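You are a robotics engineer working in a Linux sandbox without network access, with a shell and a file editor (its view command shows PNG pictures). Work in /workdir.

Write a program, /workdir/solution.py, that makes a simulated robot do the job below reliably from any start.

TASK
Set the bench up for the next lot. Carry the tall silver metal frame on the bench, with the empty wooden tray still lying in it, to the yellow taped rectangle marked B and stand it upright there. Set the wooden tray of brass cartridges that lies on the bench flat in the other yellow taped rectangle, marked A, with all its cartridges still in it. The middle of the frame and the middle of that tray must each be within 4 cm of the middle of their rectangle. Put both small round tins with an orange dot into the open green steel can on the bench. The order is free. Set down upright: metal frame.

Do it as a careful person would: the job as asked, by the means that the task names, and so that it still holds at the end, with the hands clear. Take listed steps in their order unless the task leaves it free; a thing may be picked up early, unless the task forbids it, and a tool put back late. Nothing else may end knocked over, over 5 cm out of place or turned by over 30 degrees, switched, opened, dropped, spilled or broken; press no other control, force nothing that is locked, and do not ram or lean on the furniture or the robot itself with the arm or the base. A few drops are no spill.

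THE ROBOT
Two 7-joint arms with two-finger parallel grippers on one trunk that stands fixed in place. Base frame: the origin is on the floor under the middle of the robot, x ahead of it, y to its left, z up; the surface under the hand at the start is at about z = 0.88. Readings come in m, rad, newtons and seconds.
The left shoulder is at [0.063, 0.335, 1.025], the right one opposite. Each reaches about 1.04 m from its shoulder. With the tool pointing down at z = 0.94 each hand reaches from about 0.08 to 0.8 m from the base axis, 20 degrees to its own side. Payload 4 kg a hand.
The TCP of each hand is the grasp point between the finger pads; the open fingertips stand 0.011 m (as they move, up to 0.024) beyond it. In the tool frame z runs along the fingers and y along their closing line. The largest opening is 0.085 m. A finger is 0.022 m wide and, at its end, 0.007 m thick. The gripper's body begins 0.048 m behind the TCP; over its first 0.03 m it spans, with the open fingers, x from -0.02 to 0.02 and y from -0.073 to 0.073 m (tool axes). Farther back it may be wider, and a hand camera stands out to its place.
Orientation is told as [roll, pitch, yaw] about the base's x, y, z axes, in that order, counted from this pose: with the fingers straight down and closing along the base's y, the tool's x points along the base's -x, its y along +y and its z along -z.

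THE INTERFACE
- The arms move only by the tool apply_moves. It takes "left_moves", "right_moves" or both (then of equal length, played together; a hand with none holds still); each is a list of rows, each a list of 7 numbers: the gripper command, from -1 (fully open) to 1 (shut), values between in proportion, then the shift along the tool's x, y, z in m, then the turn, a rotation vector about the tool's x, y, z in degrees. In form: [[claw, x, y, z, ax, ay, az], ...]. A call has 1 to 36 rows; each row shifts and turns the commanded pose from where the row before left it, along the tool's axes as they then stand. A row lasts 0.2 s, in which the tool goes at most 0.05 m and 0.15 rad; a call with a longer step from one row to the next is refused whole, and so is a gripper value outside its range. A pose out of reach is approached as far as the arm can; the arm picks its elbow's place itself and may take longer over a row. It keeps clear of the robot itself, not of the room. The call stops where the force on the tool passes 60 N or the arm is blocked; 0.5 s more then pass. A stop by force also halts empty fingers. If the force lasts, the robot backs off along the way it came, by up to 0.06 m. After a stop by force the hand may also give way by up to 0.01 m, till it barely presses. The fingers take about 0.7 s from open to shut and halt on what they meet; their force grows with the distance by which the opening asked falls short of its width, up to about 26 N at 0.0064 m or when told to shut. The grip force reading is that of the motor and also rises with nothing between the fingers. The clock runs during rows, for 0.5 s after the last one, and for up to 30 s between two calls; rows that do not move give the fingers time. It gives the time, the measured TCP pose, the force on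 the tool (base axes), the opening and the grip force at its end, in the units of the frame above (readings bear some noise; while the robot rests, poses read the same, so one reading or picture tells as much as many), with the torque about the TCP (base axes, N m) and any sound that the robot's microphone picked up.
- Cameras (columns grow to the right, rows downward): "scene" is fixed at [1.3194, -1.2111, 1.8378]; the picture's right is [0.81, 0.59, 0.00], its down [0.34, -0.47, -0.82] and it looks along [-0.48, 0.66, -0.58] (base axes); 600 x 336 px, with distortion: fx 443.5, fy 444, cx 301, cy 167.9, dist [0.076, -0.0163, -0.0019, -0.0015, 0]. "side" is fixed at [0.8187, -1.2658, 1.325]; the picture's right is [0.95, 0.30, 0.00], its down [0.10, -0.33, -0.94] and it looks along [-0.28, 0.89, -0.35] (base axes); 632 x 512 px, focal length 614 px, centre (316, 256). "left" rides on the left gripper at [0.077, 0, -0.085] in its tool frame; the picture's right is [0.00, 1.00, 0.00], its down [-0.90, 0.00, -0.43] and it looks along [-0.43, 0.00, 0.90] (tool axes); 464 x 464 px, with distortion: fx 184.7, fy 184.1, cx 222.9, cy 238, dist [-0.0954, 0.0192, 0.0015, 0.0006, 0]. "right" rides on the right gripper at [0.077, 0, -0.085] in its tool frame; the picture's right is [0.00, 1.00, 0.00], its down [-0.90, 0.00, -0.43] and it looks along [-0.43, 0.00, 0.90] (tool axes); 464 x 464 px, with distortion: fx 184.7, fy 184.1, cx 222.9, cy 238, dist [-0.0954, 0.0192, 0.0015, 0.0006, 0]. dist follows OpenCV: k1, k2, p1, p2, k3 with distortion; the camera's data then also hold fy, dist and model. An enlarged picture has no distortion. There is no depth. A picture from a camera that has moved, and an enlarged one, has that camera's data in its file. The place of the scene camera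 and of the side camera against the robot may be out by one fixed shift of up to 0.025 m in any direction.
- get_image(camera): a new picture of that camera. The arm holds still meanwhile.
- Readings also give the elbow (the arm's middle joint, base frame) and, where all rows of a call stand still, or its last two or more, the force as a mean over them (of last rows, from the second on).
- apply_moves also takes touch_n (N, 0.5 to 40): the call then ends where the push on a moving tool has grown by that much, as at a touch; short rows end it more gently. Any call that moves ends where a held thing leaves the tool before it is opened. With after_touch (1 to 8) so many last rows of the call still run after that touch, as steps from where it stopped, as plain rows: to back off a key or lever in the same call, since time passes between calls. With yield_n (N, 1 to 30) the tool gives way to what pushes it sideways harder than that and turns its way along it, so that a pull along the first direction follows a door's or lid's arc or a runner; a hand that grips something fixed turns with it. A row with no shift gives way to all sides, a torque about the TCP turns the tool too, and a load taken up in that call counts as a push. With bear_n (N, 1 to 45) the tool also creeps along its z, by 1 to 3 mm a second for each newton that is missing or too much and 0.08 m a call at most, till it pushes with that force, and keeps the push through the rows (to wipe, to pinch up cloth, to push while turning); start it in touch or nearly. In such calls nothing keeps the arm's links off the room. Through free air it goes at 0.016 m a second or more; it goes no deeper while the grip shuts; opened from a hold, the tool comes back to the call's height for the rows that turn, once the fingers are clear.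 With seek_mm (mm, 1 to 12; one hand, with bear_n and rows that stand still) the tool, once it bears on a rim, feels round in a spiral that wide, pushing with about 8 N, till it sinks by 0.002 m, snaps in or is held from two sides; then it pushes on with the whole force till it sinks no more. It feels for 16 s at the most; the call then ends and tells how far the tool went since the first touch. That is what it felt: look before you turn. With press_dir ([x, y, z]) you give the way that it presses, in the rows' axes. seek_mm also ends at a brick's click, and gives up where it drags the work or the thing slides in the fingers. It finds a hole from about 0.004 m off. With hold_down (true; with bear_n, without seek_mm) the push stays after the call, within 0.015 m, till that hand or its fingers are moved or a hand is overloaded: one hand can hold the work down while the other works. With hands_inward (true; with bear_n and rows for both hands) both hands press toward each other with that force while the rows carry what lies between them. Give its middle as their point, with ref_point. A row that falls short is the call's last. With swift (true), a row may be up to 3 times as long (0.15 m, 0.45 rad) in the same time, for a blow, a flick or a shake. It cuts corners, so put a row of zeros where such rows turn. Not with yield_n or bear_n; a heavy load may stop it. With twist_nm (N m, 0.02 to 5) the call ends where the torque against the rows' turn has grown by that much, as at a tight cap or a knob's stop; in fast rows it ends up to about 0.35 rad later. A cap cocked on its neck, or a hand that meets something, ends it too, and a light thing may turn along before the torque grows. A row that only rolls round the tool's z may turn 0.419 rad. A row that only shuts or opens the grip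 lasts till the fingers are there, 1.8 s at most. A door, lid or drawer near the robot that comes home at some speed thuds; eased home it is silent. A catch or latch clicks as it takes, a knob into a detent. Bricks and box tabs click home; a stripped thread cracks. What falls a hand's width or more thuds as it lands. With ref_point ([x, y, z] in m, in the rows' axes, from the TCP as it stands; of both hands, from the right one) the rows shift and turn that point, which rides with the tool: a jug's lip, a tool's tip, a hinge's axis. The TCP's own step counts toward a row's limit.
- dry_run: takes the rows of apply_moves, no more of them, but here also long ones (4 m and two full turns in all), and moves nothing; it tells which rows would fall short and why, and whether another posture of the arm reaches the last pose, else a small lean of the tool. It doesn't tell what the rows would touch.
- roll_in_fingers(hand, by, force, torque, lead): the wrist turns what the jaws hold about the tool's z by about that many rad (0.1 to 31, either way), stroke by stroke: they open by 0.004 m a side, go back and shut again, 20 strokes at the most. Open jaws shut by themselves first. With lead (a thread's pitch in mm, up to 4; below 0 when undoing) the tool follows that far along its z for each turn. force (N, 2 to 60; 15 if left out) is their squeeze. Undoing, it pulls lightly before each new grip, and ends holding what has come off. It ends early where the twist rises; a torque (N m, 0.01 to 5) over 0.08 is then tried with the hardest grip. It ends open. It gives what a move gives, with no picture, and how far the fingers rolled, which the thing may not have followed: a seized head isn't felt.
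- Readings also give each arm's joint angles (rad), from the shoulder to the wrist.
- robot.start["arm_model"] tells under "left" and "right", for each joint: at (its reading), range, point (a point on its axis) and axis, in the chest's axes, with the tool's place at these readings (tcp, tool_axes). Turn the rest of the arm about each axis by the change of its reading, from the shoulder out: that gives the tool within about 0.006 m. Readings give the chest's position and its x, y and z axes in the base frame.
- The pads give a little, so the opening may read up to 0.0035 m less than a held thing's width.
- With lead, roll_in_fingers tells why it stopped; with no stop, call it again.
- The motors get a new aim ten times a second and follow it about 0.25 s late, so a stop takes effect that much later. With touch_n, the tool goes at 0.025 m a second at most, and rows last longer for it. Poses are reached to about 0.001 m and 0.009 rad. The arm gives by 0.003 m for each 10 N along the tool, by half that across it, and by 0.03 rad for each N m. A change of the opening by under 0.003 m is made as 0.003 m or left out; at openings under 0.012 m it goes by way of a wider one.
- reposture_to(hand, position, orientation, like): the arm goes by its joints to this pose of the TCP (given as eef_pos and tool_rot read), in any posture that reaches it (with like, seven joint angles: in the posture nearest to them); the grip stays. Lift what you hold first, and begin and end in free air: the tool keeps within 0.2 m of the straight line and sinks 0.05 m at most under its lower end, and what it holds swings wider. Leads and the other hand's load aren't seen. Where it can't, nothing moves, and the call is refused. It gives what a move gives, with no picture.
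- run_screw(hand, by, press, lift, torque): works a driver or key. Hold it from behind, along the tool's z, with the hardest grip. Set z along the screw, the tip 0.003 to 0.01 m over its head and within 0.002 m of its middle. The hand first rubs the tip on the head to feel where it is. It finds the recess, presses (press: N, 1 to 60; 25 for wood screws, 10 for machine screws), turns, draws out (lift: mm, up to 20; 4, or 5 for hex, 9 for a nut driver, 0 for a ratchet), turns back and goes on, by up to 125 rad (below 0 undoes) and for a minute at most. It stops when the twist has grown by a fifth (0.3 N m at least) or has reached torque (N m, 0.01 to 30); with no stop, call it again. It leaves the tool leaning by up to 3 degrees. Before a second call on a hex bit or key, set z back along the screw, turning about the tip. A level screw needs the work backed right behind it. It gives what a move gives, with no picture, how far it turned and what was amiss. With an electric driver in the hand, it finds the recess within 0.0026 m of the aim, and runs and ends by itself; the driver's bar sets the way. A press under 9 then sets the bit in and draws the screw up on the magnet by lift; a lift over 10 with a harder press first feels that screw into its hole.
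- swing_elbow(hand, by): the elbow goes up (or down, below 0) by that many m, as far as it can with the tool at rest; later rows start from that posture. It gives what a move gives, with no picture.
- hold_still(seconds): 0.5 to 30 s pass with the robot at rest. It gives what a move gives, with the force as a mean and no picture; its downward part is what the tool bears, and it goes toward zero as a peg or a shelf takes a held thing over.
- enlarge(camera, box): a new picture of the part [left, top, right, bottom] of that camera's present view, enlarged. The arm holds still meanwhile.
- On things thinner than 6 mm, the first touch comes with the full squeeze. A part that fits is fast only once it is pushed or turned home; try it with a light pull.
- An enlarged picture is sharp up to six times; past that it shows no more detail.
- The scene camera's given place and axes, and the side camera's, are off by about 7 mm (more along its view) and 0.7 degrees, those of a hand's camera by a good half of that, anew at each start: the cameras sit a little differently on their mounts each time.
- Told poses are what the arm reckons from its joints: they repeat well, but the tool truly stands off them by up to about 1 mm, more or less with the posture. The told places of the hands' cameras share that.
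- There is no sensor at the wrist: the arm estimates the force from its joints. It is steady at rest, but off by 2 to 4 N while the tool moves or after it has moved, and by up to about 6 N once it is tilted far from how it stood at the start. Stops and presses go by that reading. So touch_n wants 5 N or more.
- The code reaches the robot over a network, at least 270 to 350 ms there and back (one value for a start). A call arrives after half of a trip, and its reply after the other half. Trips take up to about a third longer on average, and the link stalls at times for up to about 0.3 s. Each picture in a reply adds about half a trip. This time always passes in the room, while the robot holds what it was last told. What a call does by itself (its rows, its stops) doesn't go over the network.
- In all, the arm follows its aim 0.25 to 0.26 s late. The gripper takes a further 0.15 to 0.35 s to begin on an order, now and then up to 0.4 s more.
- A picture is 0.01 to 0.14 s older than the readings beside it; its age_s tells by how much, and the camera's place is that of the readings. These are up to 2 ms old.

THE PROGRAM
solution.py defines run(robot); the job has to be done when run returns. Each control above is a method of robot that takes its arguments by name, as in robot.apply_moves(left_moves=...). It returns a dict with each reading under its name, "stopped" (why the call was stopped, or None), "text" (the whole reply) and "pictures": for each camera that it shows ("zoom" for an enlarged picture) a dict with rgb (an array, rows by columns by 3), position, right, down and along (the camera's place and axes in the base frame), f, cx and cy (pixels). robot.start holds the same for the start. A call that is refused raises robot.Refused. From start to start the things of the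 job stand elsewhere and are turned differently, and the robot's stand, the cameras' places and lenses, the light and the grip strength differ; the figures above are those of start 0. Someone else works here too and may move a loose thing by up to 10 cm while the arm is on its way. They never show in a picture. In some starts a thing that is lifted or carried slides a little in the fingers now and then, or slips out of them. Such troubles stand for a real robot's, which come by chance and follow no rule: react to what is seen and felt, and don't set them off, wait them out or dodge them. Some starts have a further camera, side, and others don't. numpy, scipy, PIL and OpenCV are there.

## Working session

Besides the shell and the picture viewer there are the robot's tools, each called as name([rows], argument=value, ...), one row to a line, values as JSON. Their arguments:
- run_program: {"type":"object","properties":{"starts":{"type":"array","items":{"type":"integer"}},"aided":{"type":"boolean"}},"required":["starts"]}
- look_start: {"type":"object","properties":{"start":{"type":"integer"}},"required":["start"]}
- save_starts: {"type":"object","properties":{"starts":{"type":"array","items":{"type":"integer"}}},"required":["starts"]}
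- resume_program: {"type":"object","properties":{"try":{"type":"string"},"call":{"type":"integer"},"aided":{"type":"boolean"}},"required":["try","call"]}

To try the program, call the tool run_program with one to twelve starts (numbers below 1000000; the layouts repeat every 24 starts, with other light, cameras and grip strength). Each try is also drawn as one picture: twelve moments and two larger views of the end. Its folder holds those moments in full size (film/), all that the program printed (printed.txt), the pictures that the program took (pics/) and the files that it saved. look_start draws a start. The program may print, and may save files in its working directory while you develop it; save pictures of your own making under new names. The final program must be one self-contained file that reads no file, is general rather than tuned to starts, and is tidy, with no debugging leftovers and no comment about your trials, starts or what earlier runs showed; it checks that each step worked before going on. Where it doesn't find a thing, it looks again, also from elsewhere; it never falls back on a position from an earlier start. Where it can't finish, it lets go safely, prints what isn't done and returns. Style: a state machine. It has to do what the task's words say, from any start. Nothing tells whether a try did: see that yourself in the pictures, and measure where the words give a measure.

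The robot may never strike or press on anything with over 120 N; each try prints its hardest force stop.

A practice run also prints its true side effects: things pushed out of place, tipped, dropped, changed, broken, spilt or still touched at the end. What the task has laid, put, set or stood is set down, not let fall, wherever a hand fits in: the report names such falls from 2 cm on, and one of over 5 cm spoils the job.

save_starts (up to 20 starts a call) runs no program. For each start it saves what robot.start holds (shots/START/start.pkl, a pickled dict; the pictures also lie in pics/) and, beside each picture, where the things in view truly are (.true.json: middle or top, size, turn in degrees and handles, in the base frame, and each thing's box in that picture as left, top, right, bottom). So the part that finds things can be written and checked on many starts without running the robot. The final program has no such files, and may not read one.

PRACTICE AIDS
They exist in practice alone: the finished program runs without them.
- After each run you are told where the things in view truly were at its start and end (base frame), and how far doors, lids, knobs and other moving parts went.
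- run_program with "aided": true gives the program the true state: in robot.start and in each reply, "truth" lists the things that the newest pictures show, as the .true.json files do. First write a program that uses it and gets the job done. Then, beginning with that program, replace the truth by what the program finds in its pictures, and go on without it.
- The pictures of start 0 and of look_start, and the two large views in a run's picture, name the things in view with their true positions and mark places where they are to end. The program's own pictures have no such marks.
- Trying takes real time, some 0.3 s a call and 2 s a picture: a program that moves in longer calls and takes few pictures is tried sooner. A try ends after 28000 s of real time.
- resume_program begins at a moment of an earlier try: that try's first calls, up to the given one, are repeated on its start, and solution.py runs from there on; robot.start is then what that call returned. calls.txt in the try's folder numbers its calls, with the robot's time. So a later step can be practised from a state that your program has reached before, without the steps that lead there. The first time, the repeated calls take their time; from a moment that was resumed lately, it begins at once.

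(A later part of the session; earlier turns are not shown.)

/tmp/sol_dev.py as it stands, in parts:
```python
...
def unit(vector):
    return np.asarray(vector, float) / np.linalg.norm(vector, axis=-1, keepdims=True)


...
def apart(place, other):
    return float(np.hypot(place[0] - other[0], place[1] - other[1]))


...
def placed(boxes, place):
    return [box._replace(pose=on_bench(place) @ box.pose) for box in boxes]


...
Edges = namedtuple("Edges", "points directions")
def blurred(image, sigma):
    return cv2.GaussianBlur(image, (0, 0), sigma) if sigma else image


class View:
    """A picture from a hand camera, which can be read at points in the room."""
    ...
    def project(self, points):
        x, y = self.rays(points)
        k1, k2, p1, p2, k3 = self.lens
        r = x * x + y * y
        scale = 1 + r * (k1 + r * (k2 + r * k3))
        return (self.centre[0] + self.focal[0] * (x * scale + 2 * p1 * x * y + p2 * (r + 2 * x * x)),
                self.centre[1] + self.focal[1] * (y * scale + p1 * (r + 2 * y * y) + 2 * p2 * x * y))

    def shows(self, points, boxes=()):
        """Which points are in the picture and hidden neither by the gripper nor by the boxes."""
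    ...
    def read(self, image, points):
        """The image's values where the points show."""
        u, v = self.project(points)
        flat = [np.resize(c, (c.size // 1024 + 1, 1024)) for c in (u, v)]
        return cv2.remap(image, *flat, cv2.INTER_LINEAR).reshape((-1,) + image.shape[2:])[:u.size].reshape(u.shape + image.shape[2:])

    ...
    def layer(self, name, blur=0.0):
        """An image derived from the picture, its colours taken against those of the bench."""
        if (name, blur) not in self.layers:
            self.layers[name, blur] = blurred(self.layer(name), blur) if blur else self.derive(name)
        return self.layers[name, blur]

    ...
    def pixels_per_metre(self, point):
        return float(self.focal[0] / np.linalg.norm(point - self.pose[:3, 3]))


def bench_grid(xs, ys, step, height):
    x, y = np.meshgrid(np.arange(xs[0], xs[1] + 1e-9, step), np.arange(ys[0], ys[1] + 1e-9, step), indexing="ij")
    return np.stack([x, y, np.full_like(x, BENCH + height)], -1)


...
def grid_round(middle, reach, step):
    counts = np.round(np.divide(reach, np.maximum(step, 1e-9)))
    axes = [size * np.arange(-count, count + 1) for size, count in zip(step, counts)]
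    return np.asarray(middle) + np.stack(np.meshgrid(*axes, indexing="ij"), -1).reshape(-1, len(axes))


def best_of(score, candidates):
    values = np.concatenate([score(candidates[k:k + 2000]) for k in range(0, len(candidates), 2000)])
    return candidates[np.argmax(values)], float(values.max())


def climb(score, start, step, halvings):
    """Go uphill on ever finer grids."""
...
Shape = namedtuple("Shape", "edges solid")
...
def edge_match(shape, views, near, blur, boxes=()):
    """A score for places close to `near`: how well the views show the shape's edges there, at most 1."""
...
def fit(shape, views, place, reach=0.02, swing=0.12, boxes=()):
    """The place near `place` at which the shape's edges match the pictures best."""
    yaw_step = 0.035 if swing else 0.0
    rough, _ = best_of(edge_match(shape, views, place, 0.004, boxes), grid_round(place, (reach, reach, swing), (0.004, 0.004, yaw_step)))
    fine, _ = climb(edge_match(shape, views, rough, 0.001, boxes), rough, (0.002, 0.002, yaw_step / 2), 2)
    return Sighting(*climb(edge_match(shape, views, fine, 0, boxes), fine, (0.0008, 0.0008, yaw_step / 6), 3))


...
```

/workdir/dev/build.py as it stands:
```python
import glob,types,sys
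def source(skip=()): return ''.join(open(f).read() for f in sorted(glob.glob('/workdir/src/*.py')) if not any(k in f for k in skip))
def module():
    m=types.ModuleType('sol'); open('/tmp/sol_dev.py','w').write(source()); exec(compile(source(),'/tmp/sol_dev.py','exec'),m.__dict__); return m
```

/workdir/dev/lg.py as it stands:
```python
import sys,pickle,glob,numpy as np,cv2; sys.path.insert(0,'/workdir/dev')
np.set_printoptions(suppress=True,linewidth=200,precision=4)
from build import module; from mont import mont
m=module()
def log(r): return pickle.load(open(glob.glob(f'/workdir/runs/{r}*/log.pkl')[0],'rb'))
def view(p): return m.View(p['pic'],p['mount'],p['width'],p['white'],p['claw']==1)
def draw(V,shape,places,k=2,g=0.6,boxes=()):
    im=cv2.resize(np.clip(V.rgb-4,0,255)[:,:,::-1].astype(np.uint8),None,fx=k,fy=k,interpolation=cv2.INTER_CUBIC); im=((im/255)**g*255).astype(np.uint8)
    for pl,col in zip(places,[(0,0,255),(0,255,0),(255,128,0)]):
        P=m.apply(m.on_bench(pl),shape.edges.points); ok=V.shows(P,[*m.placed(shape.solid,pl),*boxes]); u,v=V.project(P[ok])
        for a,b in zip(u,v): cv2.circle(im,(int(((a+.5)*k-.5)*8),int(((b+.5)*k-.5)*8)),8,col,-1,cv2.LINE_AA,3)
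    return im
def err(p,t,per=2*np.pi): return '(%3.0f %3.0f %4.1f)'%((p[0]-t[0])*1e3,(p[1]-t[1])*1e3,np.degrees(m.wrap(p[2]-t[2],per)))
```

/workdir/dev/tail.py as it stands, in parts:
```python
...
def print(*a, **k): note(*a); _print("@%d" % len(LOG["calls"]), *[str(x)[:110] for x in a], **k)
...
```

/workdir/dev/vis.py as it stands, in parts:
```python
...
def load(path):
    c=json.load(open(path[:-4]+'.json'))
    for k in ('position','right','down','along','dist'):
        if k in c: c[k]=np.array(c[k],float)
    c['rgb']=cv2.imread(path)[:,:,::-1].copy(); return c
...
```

```bash
cd /workdir/dev; cat > t_disc.py <<'E'
from lg import *
import time
def mk(d): V=m.View.__new__(m.View); V.__dict__=d; return V
def shape(r,h=0.014): R=m.RING*r; return m.Shape(m.Edges(R+[0,0,h],m.unit(np.cross(R,[0,0,1]))),[])
data={}
for r,T0 in (('023_start42',(0.588,0.444)),('024_start43',(0.982,-0.021))):
    P,out=pickle.load(open(f'/workdir/runs/{r}/x.pkl','rb'))
    for tag,d in out:
        T=(0.638,0.477) if (r[:3],tag)==('023','close0') else T0
        V=mk(d); data[r,tag]=V,np.array([*T,0]); s=''
        if __name__=='__main__':
          for rad in (0.023,0.024,0.025,0.026,0.027):
            f=m.fit(shape(rad),[V],np.array([*T,0]),0.016,0); s+=' %s %.2f'%(err(f.place,[*T,0])[:-6]+')',f.quality)
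          print(r,'%-10s'%tag,'ppm %.0f'%V.pixels_per_metre(np.array([*T,0.89])),s)
E
python3 t_disc.py; cat x1.py | head -60; cat slips.py; python3 slips.py 02 | head -80
```

```text
023_start42 left       ppm 255  ( -2   3) 0.35 ( -1   3) 0.35 ( -1   3) 0.35 (  0   4) 0.32 ( -5  -5) 0.29
023_start42 left0.3    ppm 648  ( -6  -1) 0.35 ( -5   1) 0.41 ( -3   1) 0.51 ( -3   2) 0.52 ( -2   1) 0.42
023_start42 left0.2    ppm 977  ( -6  -2) 0.31 ( -6  -1) 0.35 ( -4   1) 0.47 ( -4   1) 0.53 ( -2   0) 0.41
023_start42 left0.07   ppm 1689  ( -5  -2) 0.27 ( -5  -1) 0.29 ( -4   1) 0.39 ( -4   1) 0.57 ( -2   0) 0.39
023_start42 right      ppm 185  (  4   0) 0.44 (  4   0) 0.44 (  5   1) 0.44 (  5   1) 0.42 (  1 -10) 0.45
023_start42 right0.3   ppm 583  ( -6 -18) 0.31 (  2 -16) 0.34 ( -3 -17) 0.33 ( -2 -17) 0.39 ( -1 -16) 0.41
023_start42 right0.2   ppm 832  ( -2 -20) 0.33 ( -1 -19) 0.35 (  0 -17) 0.36 (  0 -15) 0.36 ( -1 -15) 0.38
023_start42 right0.07  ppm 1021  ( -3 -20) 0.34 ( -1 -18) 0.33 (  0 -18) 0.35 ( -0 -16) 0.36 ( -1 -15) 0.39
023_start42 close1     ppm 850  (  1   1) 0.41 ( -1  -2) 0.55 ( -1  -2) 0.79 ( -1  -2) 0.86 ( -1  -2) 0.81
023_start42 close0.55  ppm 1081  ( -1  -6) 0.39 ( -0  -1) 0.48 ( -1  -2) 0.79 ( -1  -2) 0.85 ( -1  -2) 0.72
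023_start42 close0     ppm 1941  (-16  13) 0.16 ( -2  -2) 0.31 (  0  -2) 0.70 ( -0  -2) 0.78 (  1  -2) 0.39
024_start43 left       ppm 191  (  5   4) 0.59 (  5   4) 0.60 (  5   5) 0.60 (  5   5) 0.59 (  6   4) 0.56
024_start43 left0.3    ppm 584  (  8  -2) 0.45 (  8  -1) 0.48 (  7  -1) 0.47 (  6   1) 0.45 (  4   5) 0.43
024_start43 left0.2    ppm 862  (-14  11) 0.35 (-13  11) 0.37 (-12  11) 0.36 (-10   6) 0.40 (-11   8) 0.41
024_start43 left0.07   ppm 1131  (-14  11) 0.35 (-13  11) 0.38 ( -9   9) 0.38 ( -8  10) 0.39 (-11   9) 0.40
024_start43 right      ppm 193  ( 13   5) 0.30 ( 13   6) 0.29 ( 13   6) 0.28 (  2  11) 0.28 (  3  10) 0.29
024_start43 right0.3   ppm 598  (-10  -5) 0.30 (-10  -2) 0.32 ( -9  -2) 0.33 ( -8  -2) 0.34 ( -8  -2) 0.35
024_start43 right0.2   ppm 871  ( -3  -3) 0.34 ( -2  -4) 0.34 ( -2  -2) 0.36 ( -0  -1) 0.36 (  1  -1) 0.35
024_start43 right0.07  ppm 1156  ( -4  -4) 0.35 ( -8  -5) 0.32 ( -7  -4) 0.32 ( -1  -2) 0.35 (  0  -1) 0.36
import sys; sys.path.insert(0,'/workdir/dev')
from lg import *; from build import source
r,P=sys.argv[1],eval(sys.argv[2]); L=log(r); st=L['start']
p={q['hand']:q for q in L['pics'] if q['state']=='survey'}; sc=[q for q in L['pics'] if q['state']=='grasp'][0]['scene']
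tail='''
import pickle
from numpy import array, float32
def run(robot):
    import types
    start=dict(robot.start); start.update(%r)
    class R:
        Refused=robot.Refused
        def __getattr__(s,n): return getattr(robot,n)
    R.start=start; J=Job(R()); S=J.scene; out=[]
    for h in J.hands: h.mount_error,h.white=%r[h.name]
    S.frame,S.tray,S.can,S.rectangles=%r
    P=np.array([*%r,0.894])
    def keep(tag,V): V.layers={}; out.append((tag,V.__dict__))
    for h in J.hands: J.travel(h,J.OVERLOOKS[0]); h.open_to(OPEN)
    for h in J.hands:
        keep(h.name,h.look())
        for rad in (0.3,0.2,0.07): keep(h.name+str(rad),h.enlarge(P+[0.3*rad,0.2*rad,0],rad))
    h=J.hands[0]; J.travel(J.hands[1],J.PARKED); t=np.array([*P[:2],0]); plans=J.plans(h,TIN_PICK,t,tin_options(t),t); print(len(plans))
    if plans:
        pl=plans[0]; h.open_to(0.072); J.travel(h,pl.posture)
        for sh in (1,0.55,0):
            h.follow(stood_off(on_bench(t)@pl.option.grip,TIN_PICK,0,[sh]),touch_n=10); keep('close%%s'%%sh,h.look())
    pickle.dump((P,out),open('x.pkl','wb'))
'''%({k:st[k] for k in ('arm_model','chest position','chest axes')},{k:(q['mount'],q['white']) for k,q in p.items()},(sc['frame'],sc['tray'],sc['can'],sc['rectangles']),P)
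open('/workdir/solution.py','w').write(source()+tail.replace('np.float64','float'))
from lg import *
for d in sorted(sum((glob.glob(f'/workdir/runs/{a}*') for a in sys.argv[1:]),[])):
    if not glob.glob(d+'/log.pkl'): continue
    L=pickle.load(open(d+'/log.pkl','rb')); C=L['calls']; run=None
    for n,(st,name,kw,o) in enumerate(C,1):
        if 'left_eef_pos' not in o or name in('get_image','enlarge'): continue
        p=np.array(o['left_eef_pos']); R=m.Rotation.from_euler('xyz',o['left_tool_rot']).as_matrix()
        if st=='grasp': run=dict(t=o['t'],p=p,len=0,zmax=0,tilt=0,w=[o['left_gripper_width']],p0=p)
        if st in('bring_tin','lower_tin') and run:
            run['len']+=np.linalg.norm(p-run['p']); run['p']=p; run['zmax']=max(run['zmax'],p[2]-0.88); tilt=np.degrees(np.arccos(R[2,2])); run['tilt']=max(run['tilt'],tilt)
            slip='left the tool' in (o['stopped'] or '')
            if slip or (st=='lower_tin' and o['left_gripper_width']>0.058):
                print(d[-11:],n,'SLIP' if slip else '    ','t %4.1f len %.2f zmax %.2f tiltmax %3.0f'%(o['t']-run['t'],run['len'],run['zmax'],run['tilt']),'w %.4f %.4f'%(run['w'][0],run['w'][-1]),('at %s tilt %.0f'%(np.round(p,2),tilt)) if slip else ''); run=None
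            else: run['w'].append(o['left_gripper_width'])
020_start24 39      t 26.0 len 0.83 zmax 0.26 tiltmax  33 w 0.0507 0.0507 
020_start24 70      t 28.3 len 0.83 zmax 0.25 tiltmax  33 w 0.0521 0.0521 
020_start25 31 SLIP t  1.8 len 0.07 zmax 0.09 tiltmax   0 w 0.0508 0.0508 at [0.48 0.31 0.97] tilt 0
020_start25 58      t 25.7 len 0.69 zmax 0.26 tiltmax  29 w 0.0503 0.0503 
020_start25 83 SLIP t  1.7 len 0.06 zmax 0.08 tiltmax   0 w 0.0508 0.0508 at [0.56 0.5  0.96] tilt 0
020_start25 110      t 25.9 len 0.87 zmax 0.32 tiltmax  32 w 0.0500 0.0500 
020_start26 37      t 25.9 len 0.78 zmax 0.26 tiltmax  29 w 0.0520 0.0512 
020_start26 68      t 27.3 len 0.76 zmax 0.30 tiltmax  36 w 0.0503 0.0503 
020_start27 38      t 26.0 len 0.79 zmax 0.28 tiltmax  27 w 0.0515 0.0515 
020_start27 68      t 26.6 len 0.81 zmax 0.31 tiltmax  37 w 0.0520 0.0520 
020_start28 37      t 24.7 len 0.70 zmax 0.29 tiltmax  29 w 0.0508 0.0508 
020_start28 67      t 27.0 len 0.78 zmax 0.28 tiltmax  38 w 0.0512 0.0512 
020_start29 40      t 26.0 len 0.69 zmax 0.27 tiltmax  29 w 0.0521 0.0521 
020_start29 72      t 25.9 len 0.79 zmax 0.28 tiltmax  30 w 0.0508 0.0505 
021_start30 36      t 25.3 len 0.77 zmax 0.30 tiltmax  31 w 0.0521 0.0521 
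021_start30 95 SLIP t  2.1 len 0.10 zmax 0.12 tiltmax   0 w 0.0505 0.0505 at [0.5  0.27 1.  ] tilt 0
021_start30 124      t 25.1 len 0.71 zmax 0.27 tiltmax  34 w 0.0505 0.0502 
021_start31 46      t 29.7 len 1.05 zmax 0.27 tiltmax  40 w 0.0515 0.0515 
021_start31 129      t 31.2 len 1.21 zmax 0.28 tiltmax  39 w 0.0520 0.0520 
021_start32 41      t 25.2 len 0.81 zmax 0.29 tiltmax  38 w 0.0516 0.0516 
021_start32 154      t 26.2 len 0.73 zmax 0.27 tiltmax  41 w 0.0520 0.0520 
021_start33 53      t 22.8 len 0.83 zmax 0.29 tiltmax  39 w 0.0521 0.0521 
021_start33 90      t 23.2 len 0.80 zmax 0.25 tiltmax  36 w 0.0515 0.0515 
021_start34 46      t 33.5 len 1.27 zmax 0.30 tiltmax  48 w 0.0504 0.0504 
021_start34 80      t 30.0 len 1.01 zmax 0.28 tiltmax  40 w 0.0504 0.0504 
021_start35 59      t 25.2 len 0.81 zmax 0.30 tiltmax  32 w 0.0520 0.0520 
021_start35 91      t 29.4 len 0.91 zmax 0.27 tiltmax  44 w 0.0520 0.0520 
021_start36 43      t 26.7 len 0.81 zmax 0.28 tiltmax  30 w 0.0504 0.0504 
021_start36 76      t 24.7 len 0.64 zmax 0.26 tiltmax  26 w 0.0508 0.0508 
021_start37 41      t 26.4 len 0.77 zmax 0.28 tiltmax  30 w 0.0508 0.0508 
021_start37 74      t 32.8 len 0.88 zmax 0.30 tiltmax  31 w 0.0504 0.0504 
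021_start38 40      t 26.5 len 0.76 zmax 0.28 tiltmax  27 w 0.0504 0.0500 
021_start38 70      t 27.0 len 0.81 zmax 0.28 tiltmax  32 w 0.0517 0.0504 
021_start39 86 SLIP t  2.2 len 0.10 zmax 0.12 tiltmax   0 w 0.0519 0.0519 at [0.47 0.2  1.  ] tilt 0
021_start39 125      t 22.8 len 0.69 zmax 0.26 tiltmax  28 w 0.0517 0.0512 
021_start39 171      t 28.8 len 0.87 zmax 0.25 tiltmax  34 w 0.0508 0.0500 
021_start40 41 SLIP t  2.3 len 0.11 zmax 0.13 tiltmax   0 w 0.0512 0.0512 at [0.55 0.48 1.01] tilt 0
021_start40 72      t 25.4 len 0.79 zmax 0.30 tiltmax  32 w 0.0520 0.0508 
021_start40 114      t 31.8 len 1.43 zmax 0.32 tiltmax  47 w 0.0512 0.0500 
021_start41 68      t 24.2 len 0.72 zmax 0.26 tiltmax  28 w 0.0517 0.0517 
021_start41 100      t 25.5 len 0.71 zmax 0.25 tiltmax  20 w 0.0513 0.0513 
022_start42 33 SLIP t  7.6 len 0.18 zmax 0.17 tiltmax   6 w 0.0520 0.0520 at [0.63 0.4  1.05] tilt 6
022_start42 232      t 28.0 len 0.85 zmax 0.25 tiltmax  27 w 0.0520 0.0520 
022_start43 50      t 51.4 len 2.26 zmax 0.57 tiltmax  91 w 0.0520 0.0508 
022_start43 110 SLIP t 30.9 len 0.87 zmax 0.43 tiltmax  88 w 0.0503 0.0500 at [0.89 0.03 1.18] tilt 53
022_start45 36 SLIP t  1.8 len 0.07 zmax 0.09 tiltmax   0 w 0.0516 0.0516 at [0.52 0.1  0.97] tilt 0
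022_start45 66      t 24.7 len 0.75 zmax 0.27 tiltmax  28 w 0.0505 0.0500 
022_start45 100      t 25.3 len 0.72 zmax 0.25 tiltmax  22 w 0.0508 0.0508 
022_start46 37      t 24.6 len 0.76 zmax 0.27 tiltmax  29 w 0.0519 0.0519 
022_start46 68      t 24.5 len 0.76 zmax 0.32 tiltmax  23 w 0.0500 0.0500 
022_start47 35 SLIP t  2.0 len 0.07 zmax 0.09 tiltmax   0 w 0.0504 0.0504 at [0.48 0.17 0.97] tilt 0
022_start47 63      t 25.8 len 0.74 zmax 0.28 tiltmax  29 w 0.0504 0.0500 
022_start47 112      t 26.9 len 0.87 zmax 0.25 tiltmax  36 w 0.0508 0.0508 
022_start68 41      t 34.2 len 1.38 zmax 0.45 tiltmax  92 w 0.0511 0.0511 
022_start68 78      t 38.5 len 1.66 zmax 0.46 tiltmax  91 w 0.0507 0.0507 
```

```bash
cd /workdir/dev; cat > t_d2.py <<'E'
from t_disc import *
ims=[]
for key in [('023_start42','left0.3'),('023_start42','right0.3'),('023_start42','close1'),('024_start43','left0.3'),('024_start43','right0.2'),('024_start43','left0.07')]:
    V,T=data[key]; im=np.clip(V.rgb-4,0,255)[:,:,::-1].astype(np.uint8); print(key,im.shape)
    u,v=V.project(np.array([*T[:2],0.894])); cv2.circle(im,(int(u),int(v)),int(0.045*V.pixels_per_metre(np.array([*T[:2],0.894]))),(0,0,255),1)
    ims.append(cv2.resize(im,(340,340),interpolation=cv2.INTER_AREA))
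cv2.imwrite('/workdir/v/a.png',np.vstack([np.hstack(ims[:3]),np.hstack(ims[3:])]))
E
python3 t_d2.py
```

```text
('023_start42', 'left0.3') (464, 464, 3)
('023_start42', 'right0.3') (464, 464, 3)
('023_start42', 'close1') (464, 464, 3)
('024_start43', 'left0.3') (464, 464, 3)
('024_start43', 'right0.2') (464, 464, 3)
('024_start43', 'left0.07') (464, 464, 3)
```

View /workdir/v/a.png

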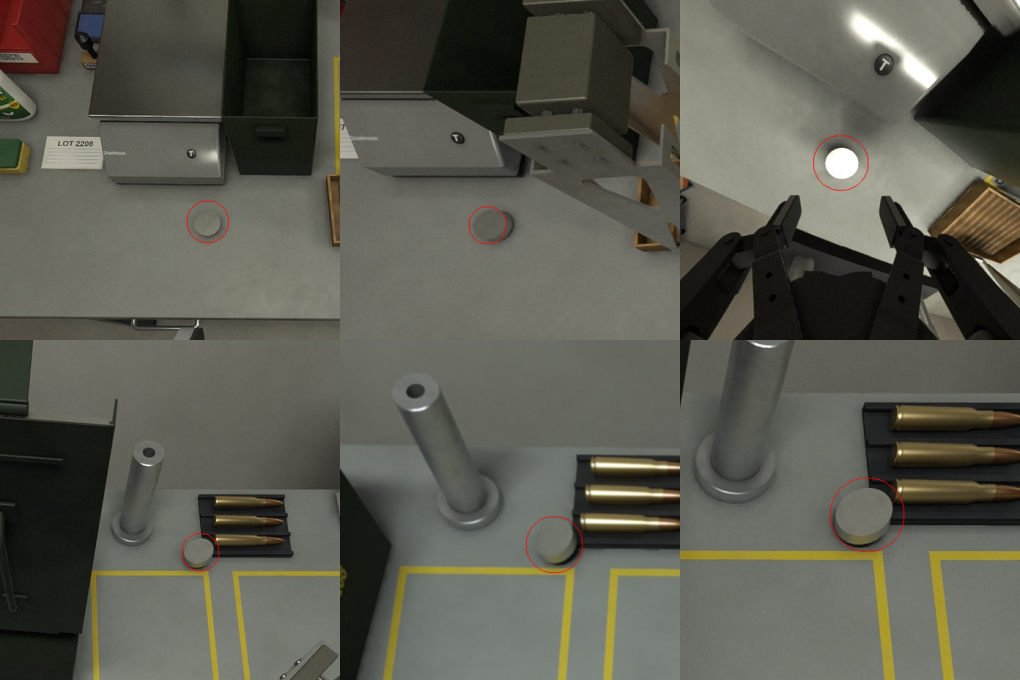

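```bash
cd /workdir/dev; cat > t_d3.py <<'E'
from t_disc import *
def disc_map(view,middle,reach,boxes=()):
    step=0.0015
    points=m.bench_grid(*(middle[k]+np.multiply(m.SIDES,reach+0.03) for k in (0,1)),step,m.TIN_HEIGHT)
    light=view.read(view.layer("light"),points)
    dx,dy=np.gradient(light); slope=np.hypot(dx,dy)+1e-6
    scale=view.shows(points,boxes)/(slope*(slope+K*(m.blurred(light,6)+0.3)))
    x,y=np.meshgrid(*[np.arange(-22,23)*step]*2,indexing='ij'); r=np.hypot(x,y)+1e-9
    ring=np.exp(-((r-0.026)/0.001)**2); ring/=ring.sum()
    resp=cv2.filter2D((dx*dx-dy*dy)*scale,-1,ring*(x*x-y*y)/r**2)+cv2.filter2D(2*dx*dy*scale,-1,ring*2*x*y/r**2)
    return points,resp
for K in (0.03,0.015):
  for key in data:
    V,T=data[key]
    if key[1] in('left','right') or 'close' in key[1]: reach=0.3
    else: reach=float(key[1].lstrip('leftright'))
    P,R=disc_map(V,T,reach)
    peaks=(R==cv2.dilate(R,np.ones((21,21))))&(R>0.1)
    f=sorted([(float(R[c]),P[c][:2]) for c in zip(*np.nonzero(peaks))],key=lambda a:-a[0])[:5]
    print(K,key,' '.join('%.2f%s'%(q,'*' if m.apart(p,T)<0.025 else '(%.2f %.2f)'%tuple(p)) for q,p in f))
E
python3 t_d3.py
```

```text
0.03 ('023_start42', 'left') 0.32(0.74 0.45) 0.28(0.86 0.41) 0.25(0.73 0.70) 0.25(0.57 0.15) 0.24(0.86 0.25)
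0.03 ('023_start42', 'left0.3') 0.51* 0.34(0.85 0.41) 0.31(0.74 0.45) 0.30(0.85 0.25) 0.29(0.71 0.65)
0.03 ('023_start42', 'left0.2') 0.54* 0.29(0.71 0.64) 0.28(0.75 0.45) 0.28(0.73 0.45) 0.26(0.79 0.46)
0.03 ('023_start42', 'left0.07') 0.55* 0.24(0.68 0.44) 0.12(0.64 0.46) 0.11(0.64 0.44) 0.11(0.64 0.49)
0.03 ('023_start42', 'right') 0.29* 0.26(0.57 0.18) 0.26(0.83 0.43) 0.25(0.76 0.52) 0.25(0.86 0.48)
0.03 ('023_start42', 'right0.3') 0.48* 0.31(0.69 0.42) 0.28(0.72 0.20) 0.25(0.58 0.18) 0.25(0.75 0.52)
0.03 ('023_start42', 'right0.2') 0.48* 0.30(0.69 0.42) 0.24(0.75 0.52) 0.23(0.77 0.43) 0.23(0.74 0.49)
0.03 ('023_start42', 'right0.07') 0.49* 0.16(0.68 0.43) 0.14(0.69 0.37) 0.14(0.65 0.39) 0.13(0.66 0.37)
0.03 ('023_start42', 'close1') 0.85* 0.37(0.66 0.20) 0.30(0.66 0.15) 0.29(0.80 0.41) 0.28(0.74 0.42)
0.03 ('023_start42', 'close0.55') 0.82* 0.28(0.75 0.42) 0.28(0.67 0.20) 0.26(0.74 0.36) 0.25(0.64 0.44)
0.03 ('023_start42', 'close0') 0.68* 0.27(0.64 0.44) 0.20(0.74 0.44) 0.17(0.61 0.45) 0.17(0.68 0.48)
0.03 ('024_start43', 'left') 0.42* 0.31(1.00 -0.07) 0.30(1.21 0.07) 0.30(1.00 -0.17) 0.28(0.69 -0.18)
0.03 ('024_start43', 'left0.3') 0.43* 0.36(1.05 0.10) 0.35(1.21 0.07) 0.35(1.31 0.15) 0.30(1.00 -0.07)
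0.03 ('024_start43', 'left0.2') 0.40* 0.38(1.05 0.10) 0.36(1.21 0.06) 0.29(1.07 -0.17) 0.27(0.99 -0.17)
0.03 ('024_start43', 'left0.07') 0.41* 0.24(1.00 -0.07) 0.19(0.94 -0.06) 0.18(1.04 -0.07) 0.16(1.02 -0.08)
0.03 ('024_start43', 'right') 0.35(0.78 0.27) 0.26(1.01 -0.07) 0.24(1.06 -0.07) 0.23(0.71 0.23) 0.22(0.81 0.23)
0.03 ('024_start43', 'right0.3') 0.38(1.22 0.18) 0.35(1.05 0.10) 0.34* 0.32(1.00 -0.07) 0.31(0.77 0.27)
0.03 ('024_start43', 'right0.2') 0.37(1.05 0.10) 0.36* 0.27(1.00 -0.07) 0.26(1.03 -0.07) 0.24(0.97 0.21)
0.03 ('024_start43', 'right0.07') 0.38* 0.25(1.00 -0.07) 0.23(1.03 -0.07) 0.23(1.08 -0.08) 0.21(0.95 -0.07)
0.015 ('023_start42', 'left') 0.42(0.74 0.45) 0.35(0.86 0.41) 0.32* 0.31(0.73 0.70) 0.30(0.86 0.25)
0.015 ('023_start42', 'left0.3') 0.62* 0.39(0.85 0.41) 0.38(0.74 0.45) 0.35(0.85 0.25) 0.33(0.71 0.65)
0.015 ('023_start42', 'left0.2') 0.64* 0.35(0.74 0.45) 0.34(0.71 0.64) 0.30(0.69 0.44) 0.29(0.78 0.46)
0.015 ('023_start42', 'left0.07') 0.65* 0.29(0.68 0.44) 0.13(0.64 0.44) 0.13(0.64 0.46) 0.12(0.68 0.52)
0.015 ('023_start42', 'right') 0.42* 0.33(0.57 0.18) 0.32(0.76 0.52) 0.32(0.86 0.48) 0.31(0.83 0.43)
0.015 ('023_start42', 'right0.3') 0.61* 0.36(0.69 0.42) 0.33(0.72 0.20) 0.29(0.58 0.18) 0.29(0.75 0.52)
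0.015 ('023_start42', 'right0.2') 0.60* 0.34(0.69 0.42) 0.28(0.75 0.52) 0.25(0.77 0.43) 0.25(0.70 0.47)
0.015 ('023_start42', 'right0.07') 0.62* 0.21(0.68 0.43) 0.18(0.69 0.37) 0.17(0.65 0.39) 0.15(0.66 0.37)
0.015 ('023_start42', 'close1') 0.91* 0.45(0.66 0.20) 0.34(0.74 0.42) 0.33(0.66 0.15) 0.31(0.80 0.41)
0.015 ('023_start42', 'close0.55') 0.88* 0.33(0.64 0.44) 0.32(0.66 0.20) 0.32(0.75 0.42) 0.30(0.74 0.36)
0.015 ('023_start42', 'close0') 0.72* 0.33(0.64 0.44) 0.25(0.74 0.44) 0.24* 0.24(0.63 0.42)
0.015 ('024_start43', 'left') 0.55* 0.40(1.21 0.07) 0.37(0.77 -0.22) 0.36(0.69 -0.18) 0.35(0.99 -0.17)
0.015 ('024_start43', 'left0.3') 0.51* 0.43(1.05 0.10) 0.41(1.21 0.06) 0.38(1.31 0.15) 0.32(1.00 -0.07)
0.015 ('024_start43', 'left0.2') 0.47* 0.45(1.05 0.10) 0.41(1.21 0.06) 0.32(1.07 -0.17) 0.29(0.99 -0.17)
0.015 ('024_start43', 'left0.07') 0.46* 0.26(1.00 -0.07) 0.22(1.04 -0.07) 0.21(0.94 -0.06) 0.18(1.04 -0.00)
0.015 ('024_start43', 'right') 0.42(0.78 0.27) 0.31(1.01 -0.07) 0.30(1.06 -0.07) 0.29(0.71 0.23) 0.28(1.24 0.18)
0.015 ('024_start43', 'right0.3') 0.44(1.22 0.18) 0.42(1.05 0.10) 0.42* 0.35(1.00 -0.07) 0.34(0.77 0.27)
0.015 ('024_start43', 'right0.2') 0.44(1.05 0.10) 0.42* 0.30(1.01 -0.07) 0.29(1.03 -0.07) 0.28(0.96 0.21)
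0.015 ('024_start43', 'right0.07') 0.44* 0.28(1.01 -0.07) 0.26(1.03 -0.07) 0.24(1.04 0.07) 0.23(0.95 -0.07)
```

```bash
cd /workdir/dev; cat > t_cancheck.py <<'E'
from lg import *
rng=np.random.default_rng(0)
def fit2(shape, views, place, reach, swing, boxes, pull):
    prior=np.array(place)
    def sc(near,blur):
        f=m.edge_match(shape,views,near,blur,boxes)
        return lambda P: f(P)-pull*np.linalg.norm((P-prior)*[1,1,0.15],axis=1)
    yaw_step=0.035
    rough,_=m.best_of(sc(place,0.004),m.grid_round(place,(reach,reach,swing),(0.004,0.004,yaw_step)))
    fine,_=m.climb(sc(rough,0.001),rough,(0.002,0.002,yaw_step/2),2)
    return m.climb(sc(fine,0),fine,(0.0008,0.0008,yaw_step/6),3)
for d in sorted(sum((glob.glob(f'/workdir/runs/{a}*') for a in sys.argv[1:]),[])):
    L=pickle.load(open(d+'/log.pkl','rb'))
    for p in [p for p in L['pics'] if p['state']=='lower_tin' and p['claw']==1][:1]:
        V=view(p); sc=p['scene']; T=p['truth']['can'][0]; prior=sc['can']; boxes=m.placed(m.FRAME_HULL,sc['frame'])
        s='%s prior%s'%(d[-11:],err(prior,T))
        for pull in (0,2,5):
            pl,q=fit2(m.CAN_SHAPE,[V],prior,0.02,0.09,boxes,pull); s+=' | %s %.2f'%(err(pl,T),q)
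        s+=' wrong:'
        for k in range(6):
            a=rng.uniform(0,6.28); r=rng.uniform(0.04,0.1); w=prior+[r*np.cos(a),r*np.sin(a),0]
            s+=' %.2f'%fit2(m.CAN_SHAPE,[V],w,0.02,0.09,boxes,2)[1]
        print(s,flush=True)
E
python3 t_cancheck.py 020 021 022
```

```text
020_start24 prior(  4   1  0.2) | (  6   1  0.3) 0.71 | (  5   1  0.3) 0.71 | (  5   1  0.2) 0.71 wrong: 0.06 0.61 0.16 0.11 0.30 0.24
020_start25 prior(  5  -2  0.1) | (  7  -1 -0.1) 0.66 | (  7  -1 -0.1) 0.65 | (  7  -1 -0.1) 0.65 wrong: 0.56 0.12 0.06 0.07 0.46 0.04
020_start26 prior(  3  -2  0.3) | (  5  -2  0.5) 0.62 | (  5  -2  0.4) 0.61 | (  5  -2  0.4) 0.61 wrong: 0.19 0.32 0.05 0.11 -0.01 0.24
020_start27 prior(  3  -3  0.3) | (  1  -3  0.7) 0.64 | (  6  -3  0.3) 0.65 | (  6  -3  0.3) 0.65 wrong: 0.24 0.42 0.31 0.30 0.12 0.04
020_start28 prior(  4  -1 -0.3) | (  6  -0 -0.4) 0.66 | (  6  -0 -0.4) 0.66 | (  6  -1 -0.3) 0.67 wrong: 0.02 0.13 0.56 0.21 0.25 0.36
020_start29 prior(  5  -2  0.1) | (  7  -3 -0.2) 0.67 | (  2  -3  0.2) 0.63 | (  3  -3  0.2) 0.62 wrong: 0.17 0.01 0.03 0.00 0.48 0.11
021_start30 prior(  4   1 -0.1) | (  0  -0  0.3) 0.68 | (  0  -0  0.3) 0.68 | (  0  -0  0.2) 0.63 wrong: 0.18 0.20 0.10 0.34 0.08 0.24
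021_start31 prior(  1   4  1.7) | (  3   0  0.2) 0.56 | (  3   0  0.3) 0.55 | (  3   0  0.3) 0.53 wrong: 0.14 0.18 0.02 0.01 0.28 0.30
021_start32 prior(  3   1 -0.4) | ( -2  -0  0.3) 0.68 | ( -2  -0  0.3) 0.67 | ( -2  -0  0.3) 0.65 wrong: -0.05 0.06 0.35 0.16 0.04 0.20
021_start33 prior(  4  -1 -1.3) | (  4   0 -1.2) 0.71 | (  4   0 -1.2) 0.71 | (  4   0 -1.2) 0.70 wrong: 0.33 0.60 0.61 0.06 0.61 0.61
021_start34 prior(  0  -0 -0.1) | ( -1  -0 -0.1) 0.52 | ( -1  -0 -0.1) 0.51 | ( -1  -0 -0.1) 0.51 wrong: 0.01 0.28 0.18 0.03 0.06 0.04
021_start35 prior(  0  -0  0.3) | ( 11  -0  0.7) 0.68 | ( 11  -0  0.7) 0.65 | ( 11  -0  0.7) 0.62 wrong: 0.05 0.05 0.16 0.41 0.33 0.59
021_start36 prior(  0   3  0.5) | (  7   0  0.4) 0.66 | (  7   0  0.4) 0.65 | ( -2   0  0.8) 0.63 wrong: 0.15 0.33 0.16 0.40 0.03 0.04
021_start37 prior(  5   3 -0.4) | (  8  -1 -0.2) 0.68 | (  7  -1 -0.3) 0.67 | (  7  -1 -0.3) 0.66 wrong: 0.56 0.57 0.15 0.32 0.09 0.00
021_start38 prior(  3   1 -0.7) | (  6  -1 -0.1) 0.67 | (  6  -1 -0.2) 0.67 | (  6  -1 -0.3) 0.65 wrong: 0.07 0.02 0.14 0.01 0.09 0.08
021_start39 prior(  3   1  0.3) | (  3   1  0.6) 0.66 | (  3   1  0.5) 0.66 | (  3   1  0.4) 0.65 wrong: 0.56 -0.04 0.10 0.19 0.26 0.03
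021_start40 prior(  0   3  0.8) | (  0   1  0.2) 0.55 | (  0   1  0.3) 0.54 | (  0   1  0.3) 0.51 wrong: 0.24 0.30 0.30 0.28 0.18 0.04
021_start41 prior(  2   1  0.4) | (  1   0  0.9) 0.63 | (  1   0  0.9) 0.63 | (  1   0  0.9) 0.62 wrong: 0.26 0.50 0.33 0.04 0.09 0.11
022_start42 prior(  1   0 -0.3) | (  5   1 -1.4) 0.55 | (  3   0 -0.5) 0.55 | (  3   0 -0.5) 0.54 wrong: 0.06 0.04 0.46 0.47 0.04 0.33
022_start43 prior(  1   1 -0.4) | ( -1  -1  0.4) 0.59 | ( -1  -1  0.3) 0.59 | ( -1  -1  0.2) 0.58 wrong: 0.15 0.15 0.19 0.02 0.05 0.13
022_start45 prior(  3  -0 -0.7) | (  4   0 -0.6) 0.46 | (  4   0 -0.6) 0.46 | (  4   0 -0.6) 0.45 wrong: 0.13 0.13 0.14 0.03 0.10 0.20
022_start46 prior(  4  -1 -0.1) | ( 12  -2 -0.3) 0.65 | (  5  -2 -0.1) 0.65 | (  5  -2 -0.1) 0.65 wrong: 0.35 0.29 0.57 0.12 0.09 0.13
022_start47 prior(  2   0 -0.2) | (  4   0 -0.1) 0.65 | (  4   0 -0.1) 0.64 | (  4   0 -0.1) 0.64 wrong: 0.12 0.31 0.59 0.25 -0.01 0.17
022_start68 prior(  3   1  0.0) | (  5   2  0.0) 0.74 | (  5   2  0.0) 0.74 | (  4   2  0.0) 0.73 wrong: 0.04 0.21 0.25 0.15 0.02 0.02
```

```bash
cd /workdir; grep -B2 "has been moved" runs/02[012]*/events.txt | cut -c1-160; cd dev; cat > t_cc2.py <<'E'
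from lg import *
ims=[]
for d in sorted(sum((glob.glob(f'/workdir/runs/{a}*') for a in sys.argv[1:]),[])):
    L=pickle.load(open(d+'/log.pkl','rb'))
    for p in [p for p in L['pics'] if p['state']=='lower_tin' and p['claw']==1]:
        V=view(p); sc=p['scene']; T=p['truth']['can'][0]; prior=sc['can']; boxes=m.placed(m.FRAME_HULL,sc['frame'])
        pl,q=m.fit(m.CAN_SHAPE,[V],prior,0.02,0.09,boxes)
        if q<0.47: print(d[-11:],p['n'],err(prior,T),err(pl,T),'%.2f'%q); ims.append(draw(V,m.CAN_SHAPE,[pl],1,0.5,boxes)[:300])
ims=[cv2.resize(i,None,fx=0.72,fy=0.72,interpolation=cv2.INTER_AREA) for i in ims][:6]
while len(ims)%3: ims.append(ims[0]*0)
cv2.imwrite('/workdir/v/a.png',np.vstack([np.hstack(ims[k:k+3]) for k in range(0,len(ims),3)]))
E
python3 t_cc2.py 020 021 022
```

```text
runs/021_start30/events.txt-@64 -> lower_tin
runs/021_start30/events.txt-@65   fit can(15 -0 -0.1) q0.32 views 1
runs/021_start30/events.txt:@65 Setback in lower_tin: the can has been moved
--
runs/021_start31/events.txt-@80 -> lower_tin
runs/021_start31/events.txt-@81   fit can(16 1 -0.4) q0.33 views 1
runs/021_start31/events.txt:@81 Setback in lower_tin: the can has been moved
--
runs/021_start32/events.txt-@71 -> lower_tin
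runs/021_start32/events.txt-@72   fit can(3 -1 0.0) q0.34 views 1
runs/021_start32/events.txt:@72 Setback in lower_tin: the can has been moved
--
runs/021_start32/events.txt-@113 -> lower_tin
runs/021_start32/events.txt-@114   fit can(3 -1 -0.3) q0.34 views 1
runs/021_start32/events.txt:@114 Setback in lower_tin: the can has been moved
021_start30 65 (  4   1 -0.1) ( 15  -0 -0.1) 0.32
021_start31 81 (  1   4  1.7) ( 16   1 -0.4) 0.33
021_start32 72 (  3   1 -0.4) (  3  -1  0.0) 0.34
021_start32 114 (  3   1 -0.3) (  3  -1 -0.3) 0.34
021_start37 72 (  5   3 -0.4) ( 16  -2 -0.2) 0.44
021_start40 112 (  1   4 -0.2) (  1   2  0.1) 0.45
021_start41 98 (  2   1  0.4) (  3  -1  0.6) 0.46
022_start45 64 (  3  -0 -0.7) (  4   0 -0.6) 0.46
022_start46 66 (  4  -1 -0.1) (  8  -2 -0.4) 0.38
```

View /workdir/v/a.png

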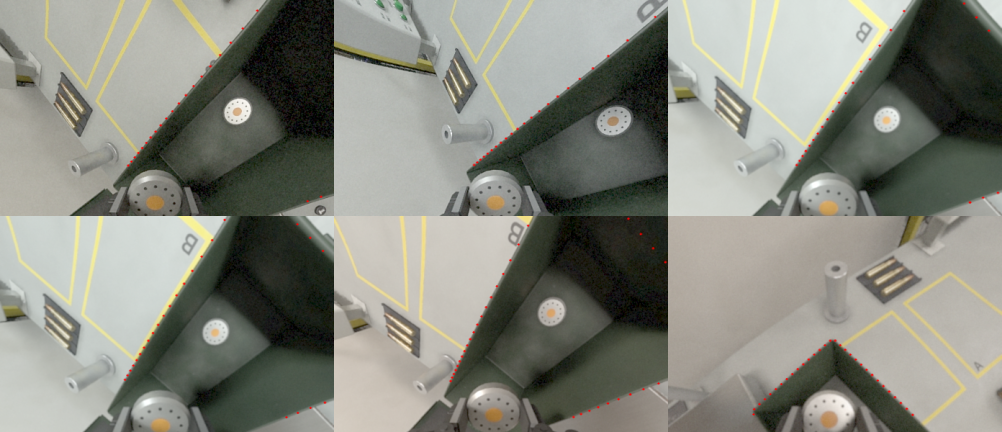

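```bash
cd /workdir/dev; cat > t_w.py <<'E'
from lg import *
for d in sorted(sum((glob.glob(f'/workdir/runs/{a}*') for a in sys.argv[1:]),[])):
    L=pickle.load(open(d+'/log.pkl','rb')); C=L['calls']; out=[]; prev=None
    for n,(st,name,kw,o) in enumerate(C,1):
        if name!='apply_moves': continue
        h='left' if 'left_moves' in kw else 'right'
        if st=='grasp': base=o[h+'_contact_force'][2]
        if st=='carry_frame':
            if prev!='carry_frame': out.append('| %s w%.4f'%(h[0],o[h+'_gripper_width']))
            out.append('%.0f'%(base-o[h+'_contact_force'][2]))
        prev=st
    print(d[-11:],' '.join(out))
E
python3 t_w.py 020 021 022
```

```text
020_start24 | r w0.0640 27 27 24 26 26 24 | l w0.0560 26 24 24 23 23 24
020_start25 | l w0.0559 25 25 26 24 24 25
020_start26 | r w0.0639 23 21 18 17 17 16 | l w0.0559 24 22 23 24 24 23
020_start27 | r w0.0640 25 27 27 28 26 26 | l w0.0560 19 20 21 20 19 18
020_start28 | l w0.0640 26 24 22 25 26 24 | r w0.0560 25 26 25 25 26 22
020_start29 | r w0.0640 28 27 26 27 26 26 | l w0.0561 22 22 22 23 25 23
021_start30 | r w0.0559 25 27 26 27 26 21
021_start31 | l w0.0640 29 27 28 26 28 30 | r w0.0559 24 23 24 23 23 24
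021_start32 | l w0.0560 23 22 24 22 22 22
021_start33 | r w0.0641 26 25 26 26 26 25 | l w0.0560 28 29 29 28 27 27
021_start34 | r w0.0640 24 13 4 | r w0.0640 27 24 26 26 26 27 | r w0.0560 23 22 23 23 23 20
021_start35 | r w0.0559 24 25 25 24 24 20
021_start36 | r w0.0562 24 25 25 25 20 16
021_start37 | r w0.0640 25 26 25 26 25 25 | l w0.0560 29 28 28 28 28 30
021_start38 | r w0.0560 23 23 22 23 24 16
021_start39 | r w0.0560 25 26 26 27 27 26
021_start40 | l w0.0640 25 18 -3 | l w0.0640 28 27 26 26 23 22 | r w0.0560 26 26 25 25 27 23
021_start41 | r w0.0639 28 27 26 28 27 27 | l w0.0561 23 23 22 20 23 23
022_start42 | l w0.0560 25 22 23 23 23 22
022_start43 | r w0.0639 25 29 30 28 29 31 | l w0.0559 24 22 23 22 23 22
022_start45 | l w0.0640 22 23 24 23 24 21 | r w0.0559 23 24 23 22 22 17
022_start46 | r w0.0640 21 26 27 26 26 26 | l w0.0560 28 28 28 27 28 26
022_start47 | r w0.0640 25 22 23 23 25 25 | l w0.0560 24 24 24 23 24 24
022_start68 | l w0.0640 25 27 29 28 29 27 | r w0.0562 26 25 25 24 26 16
```

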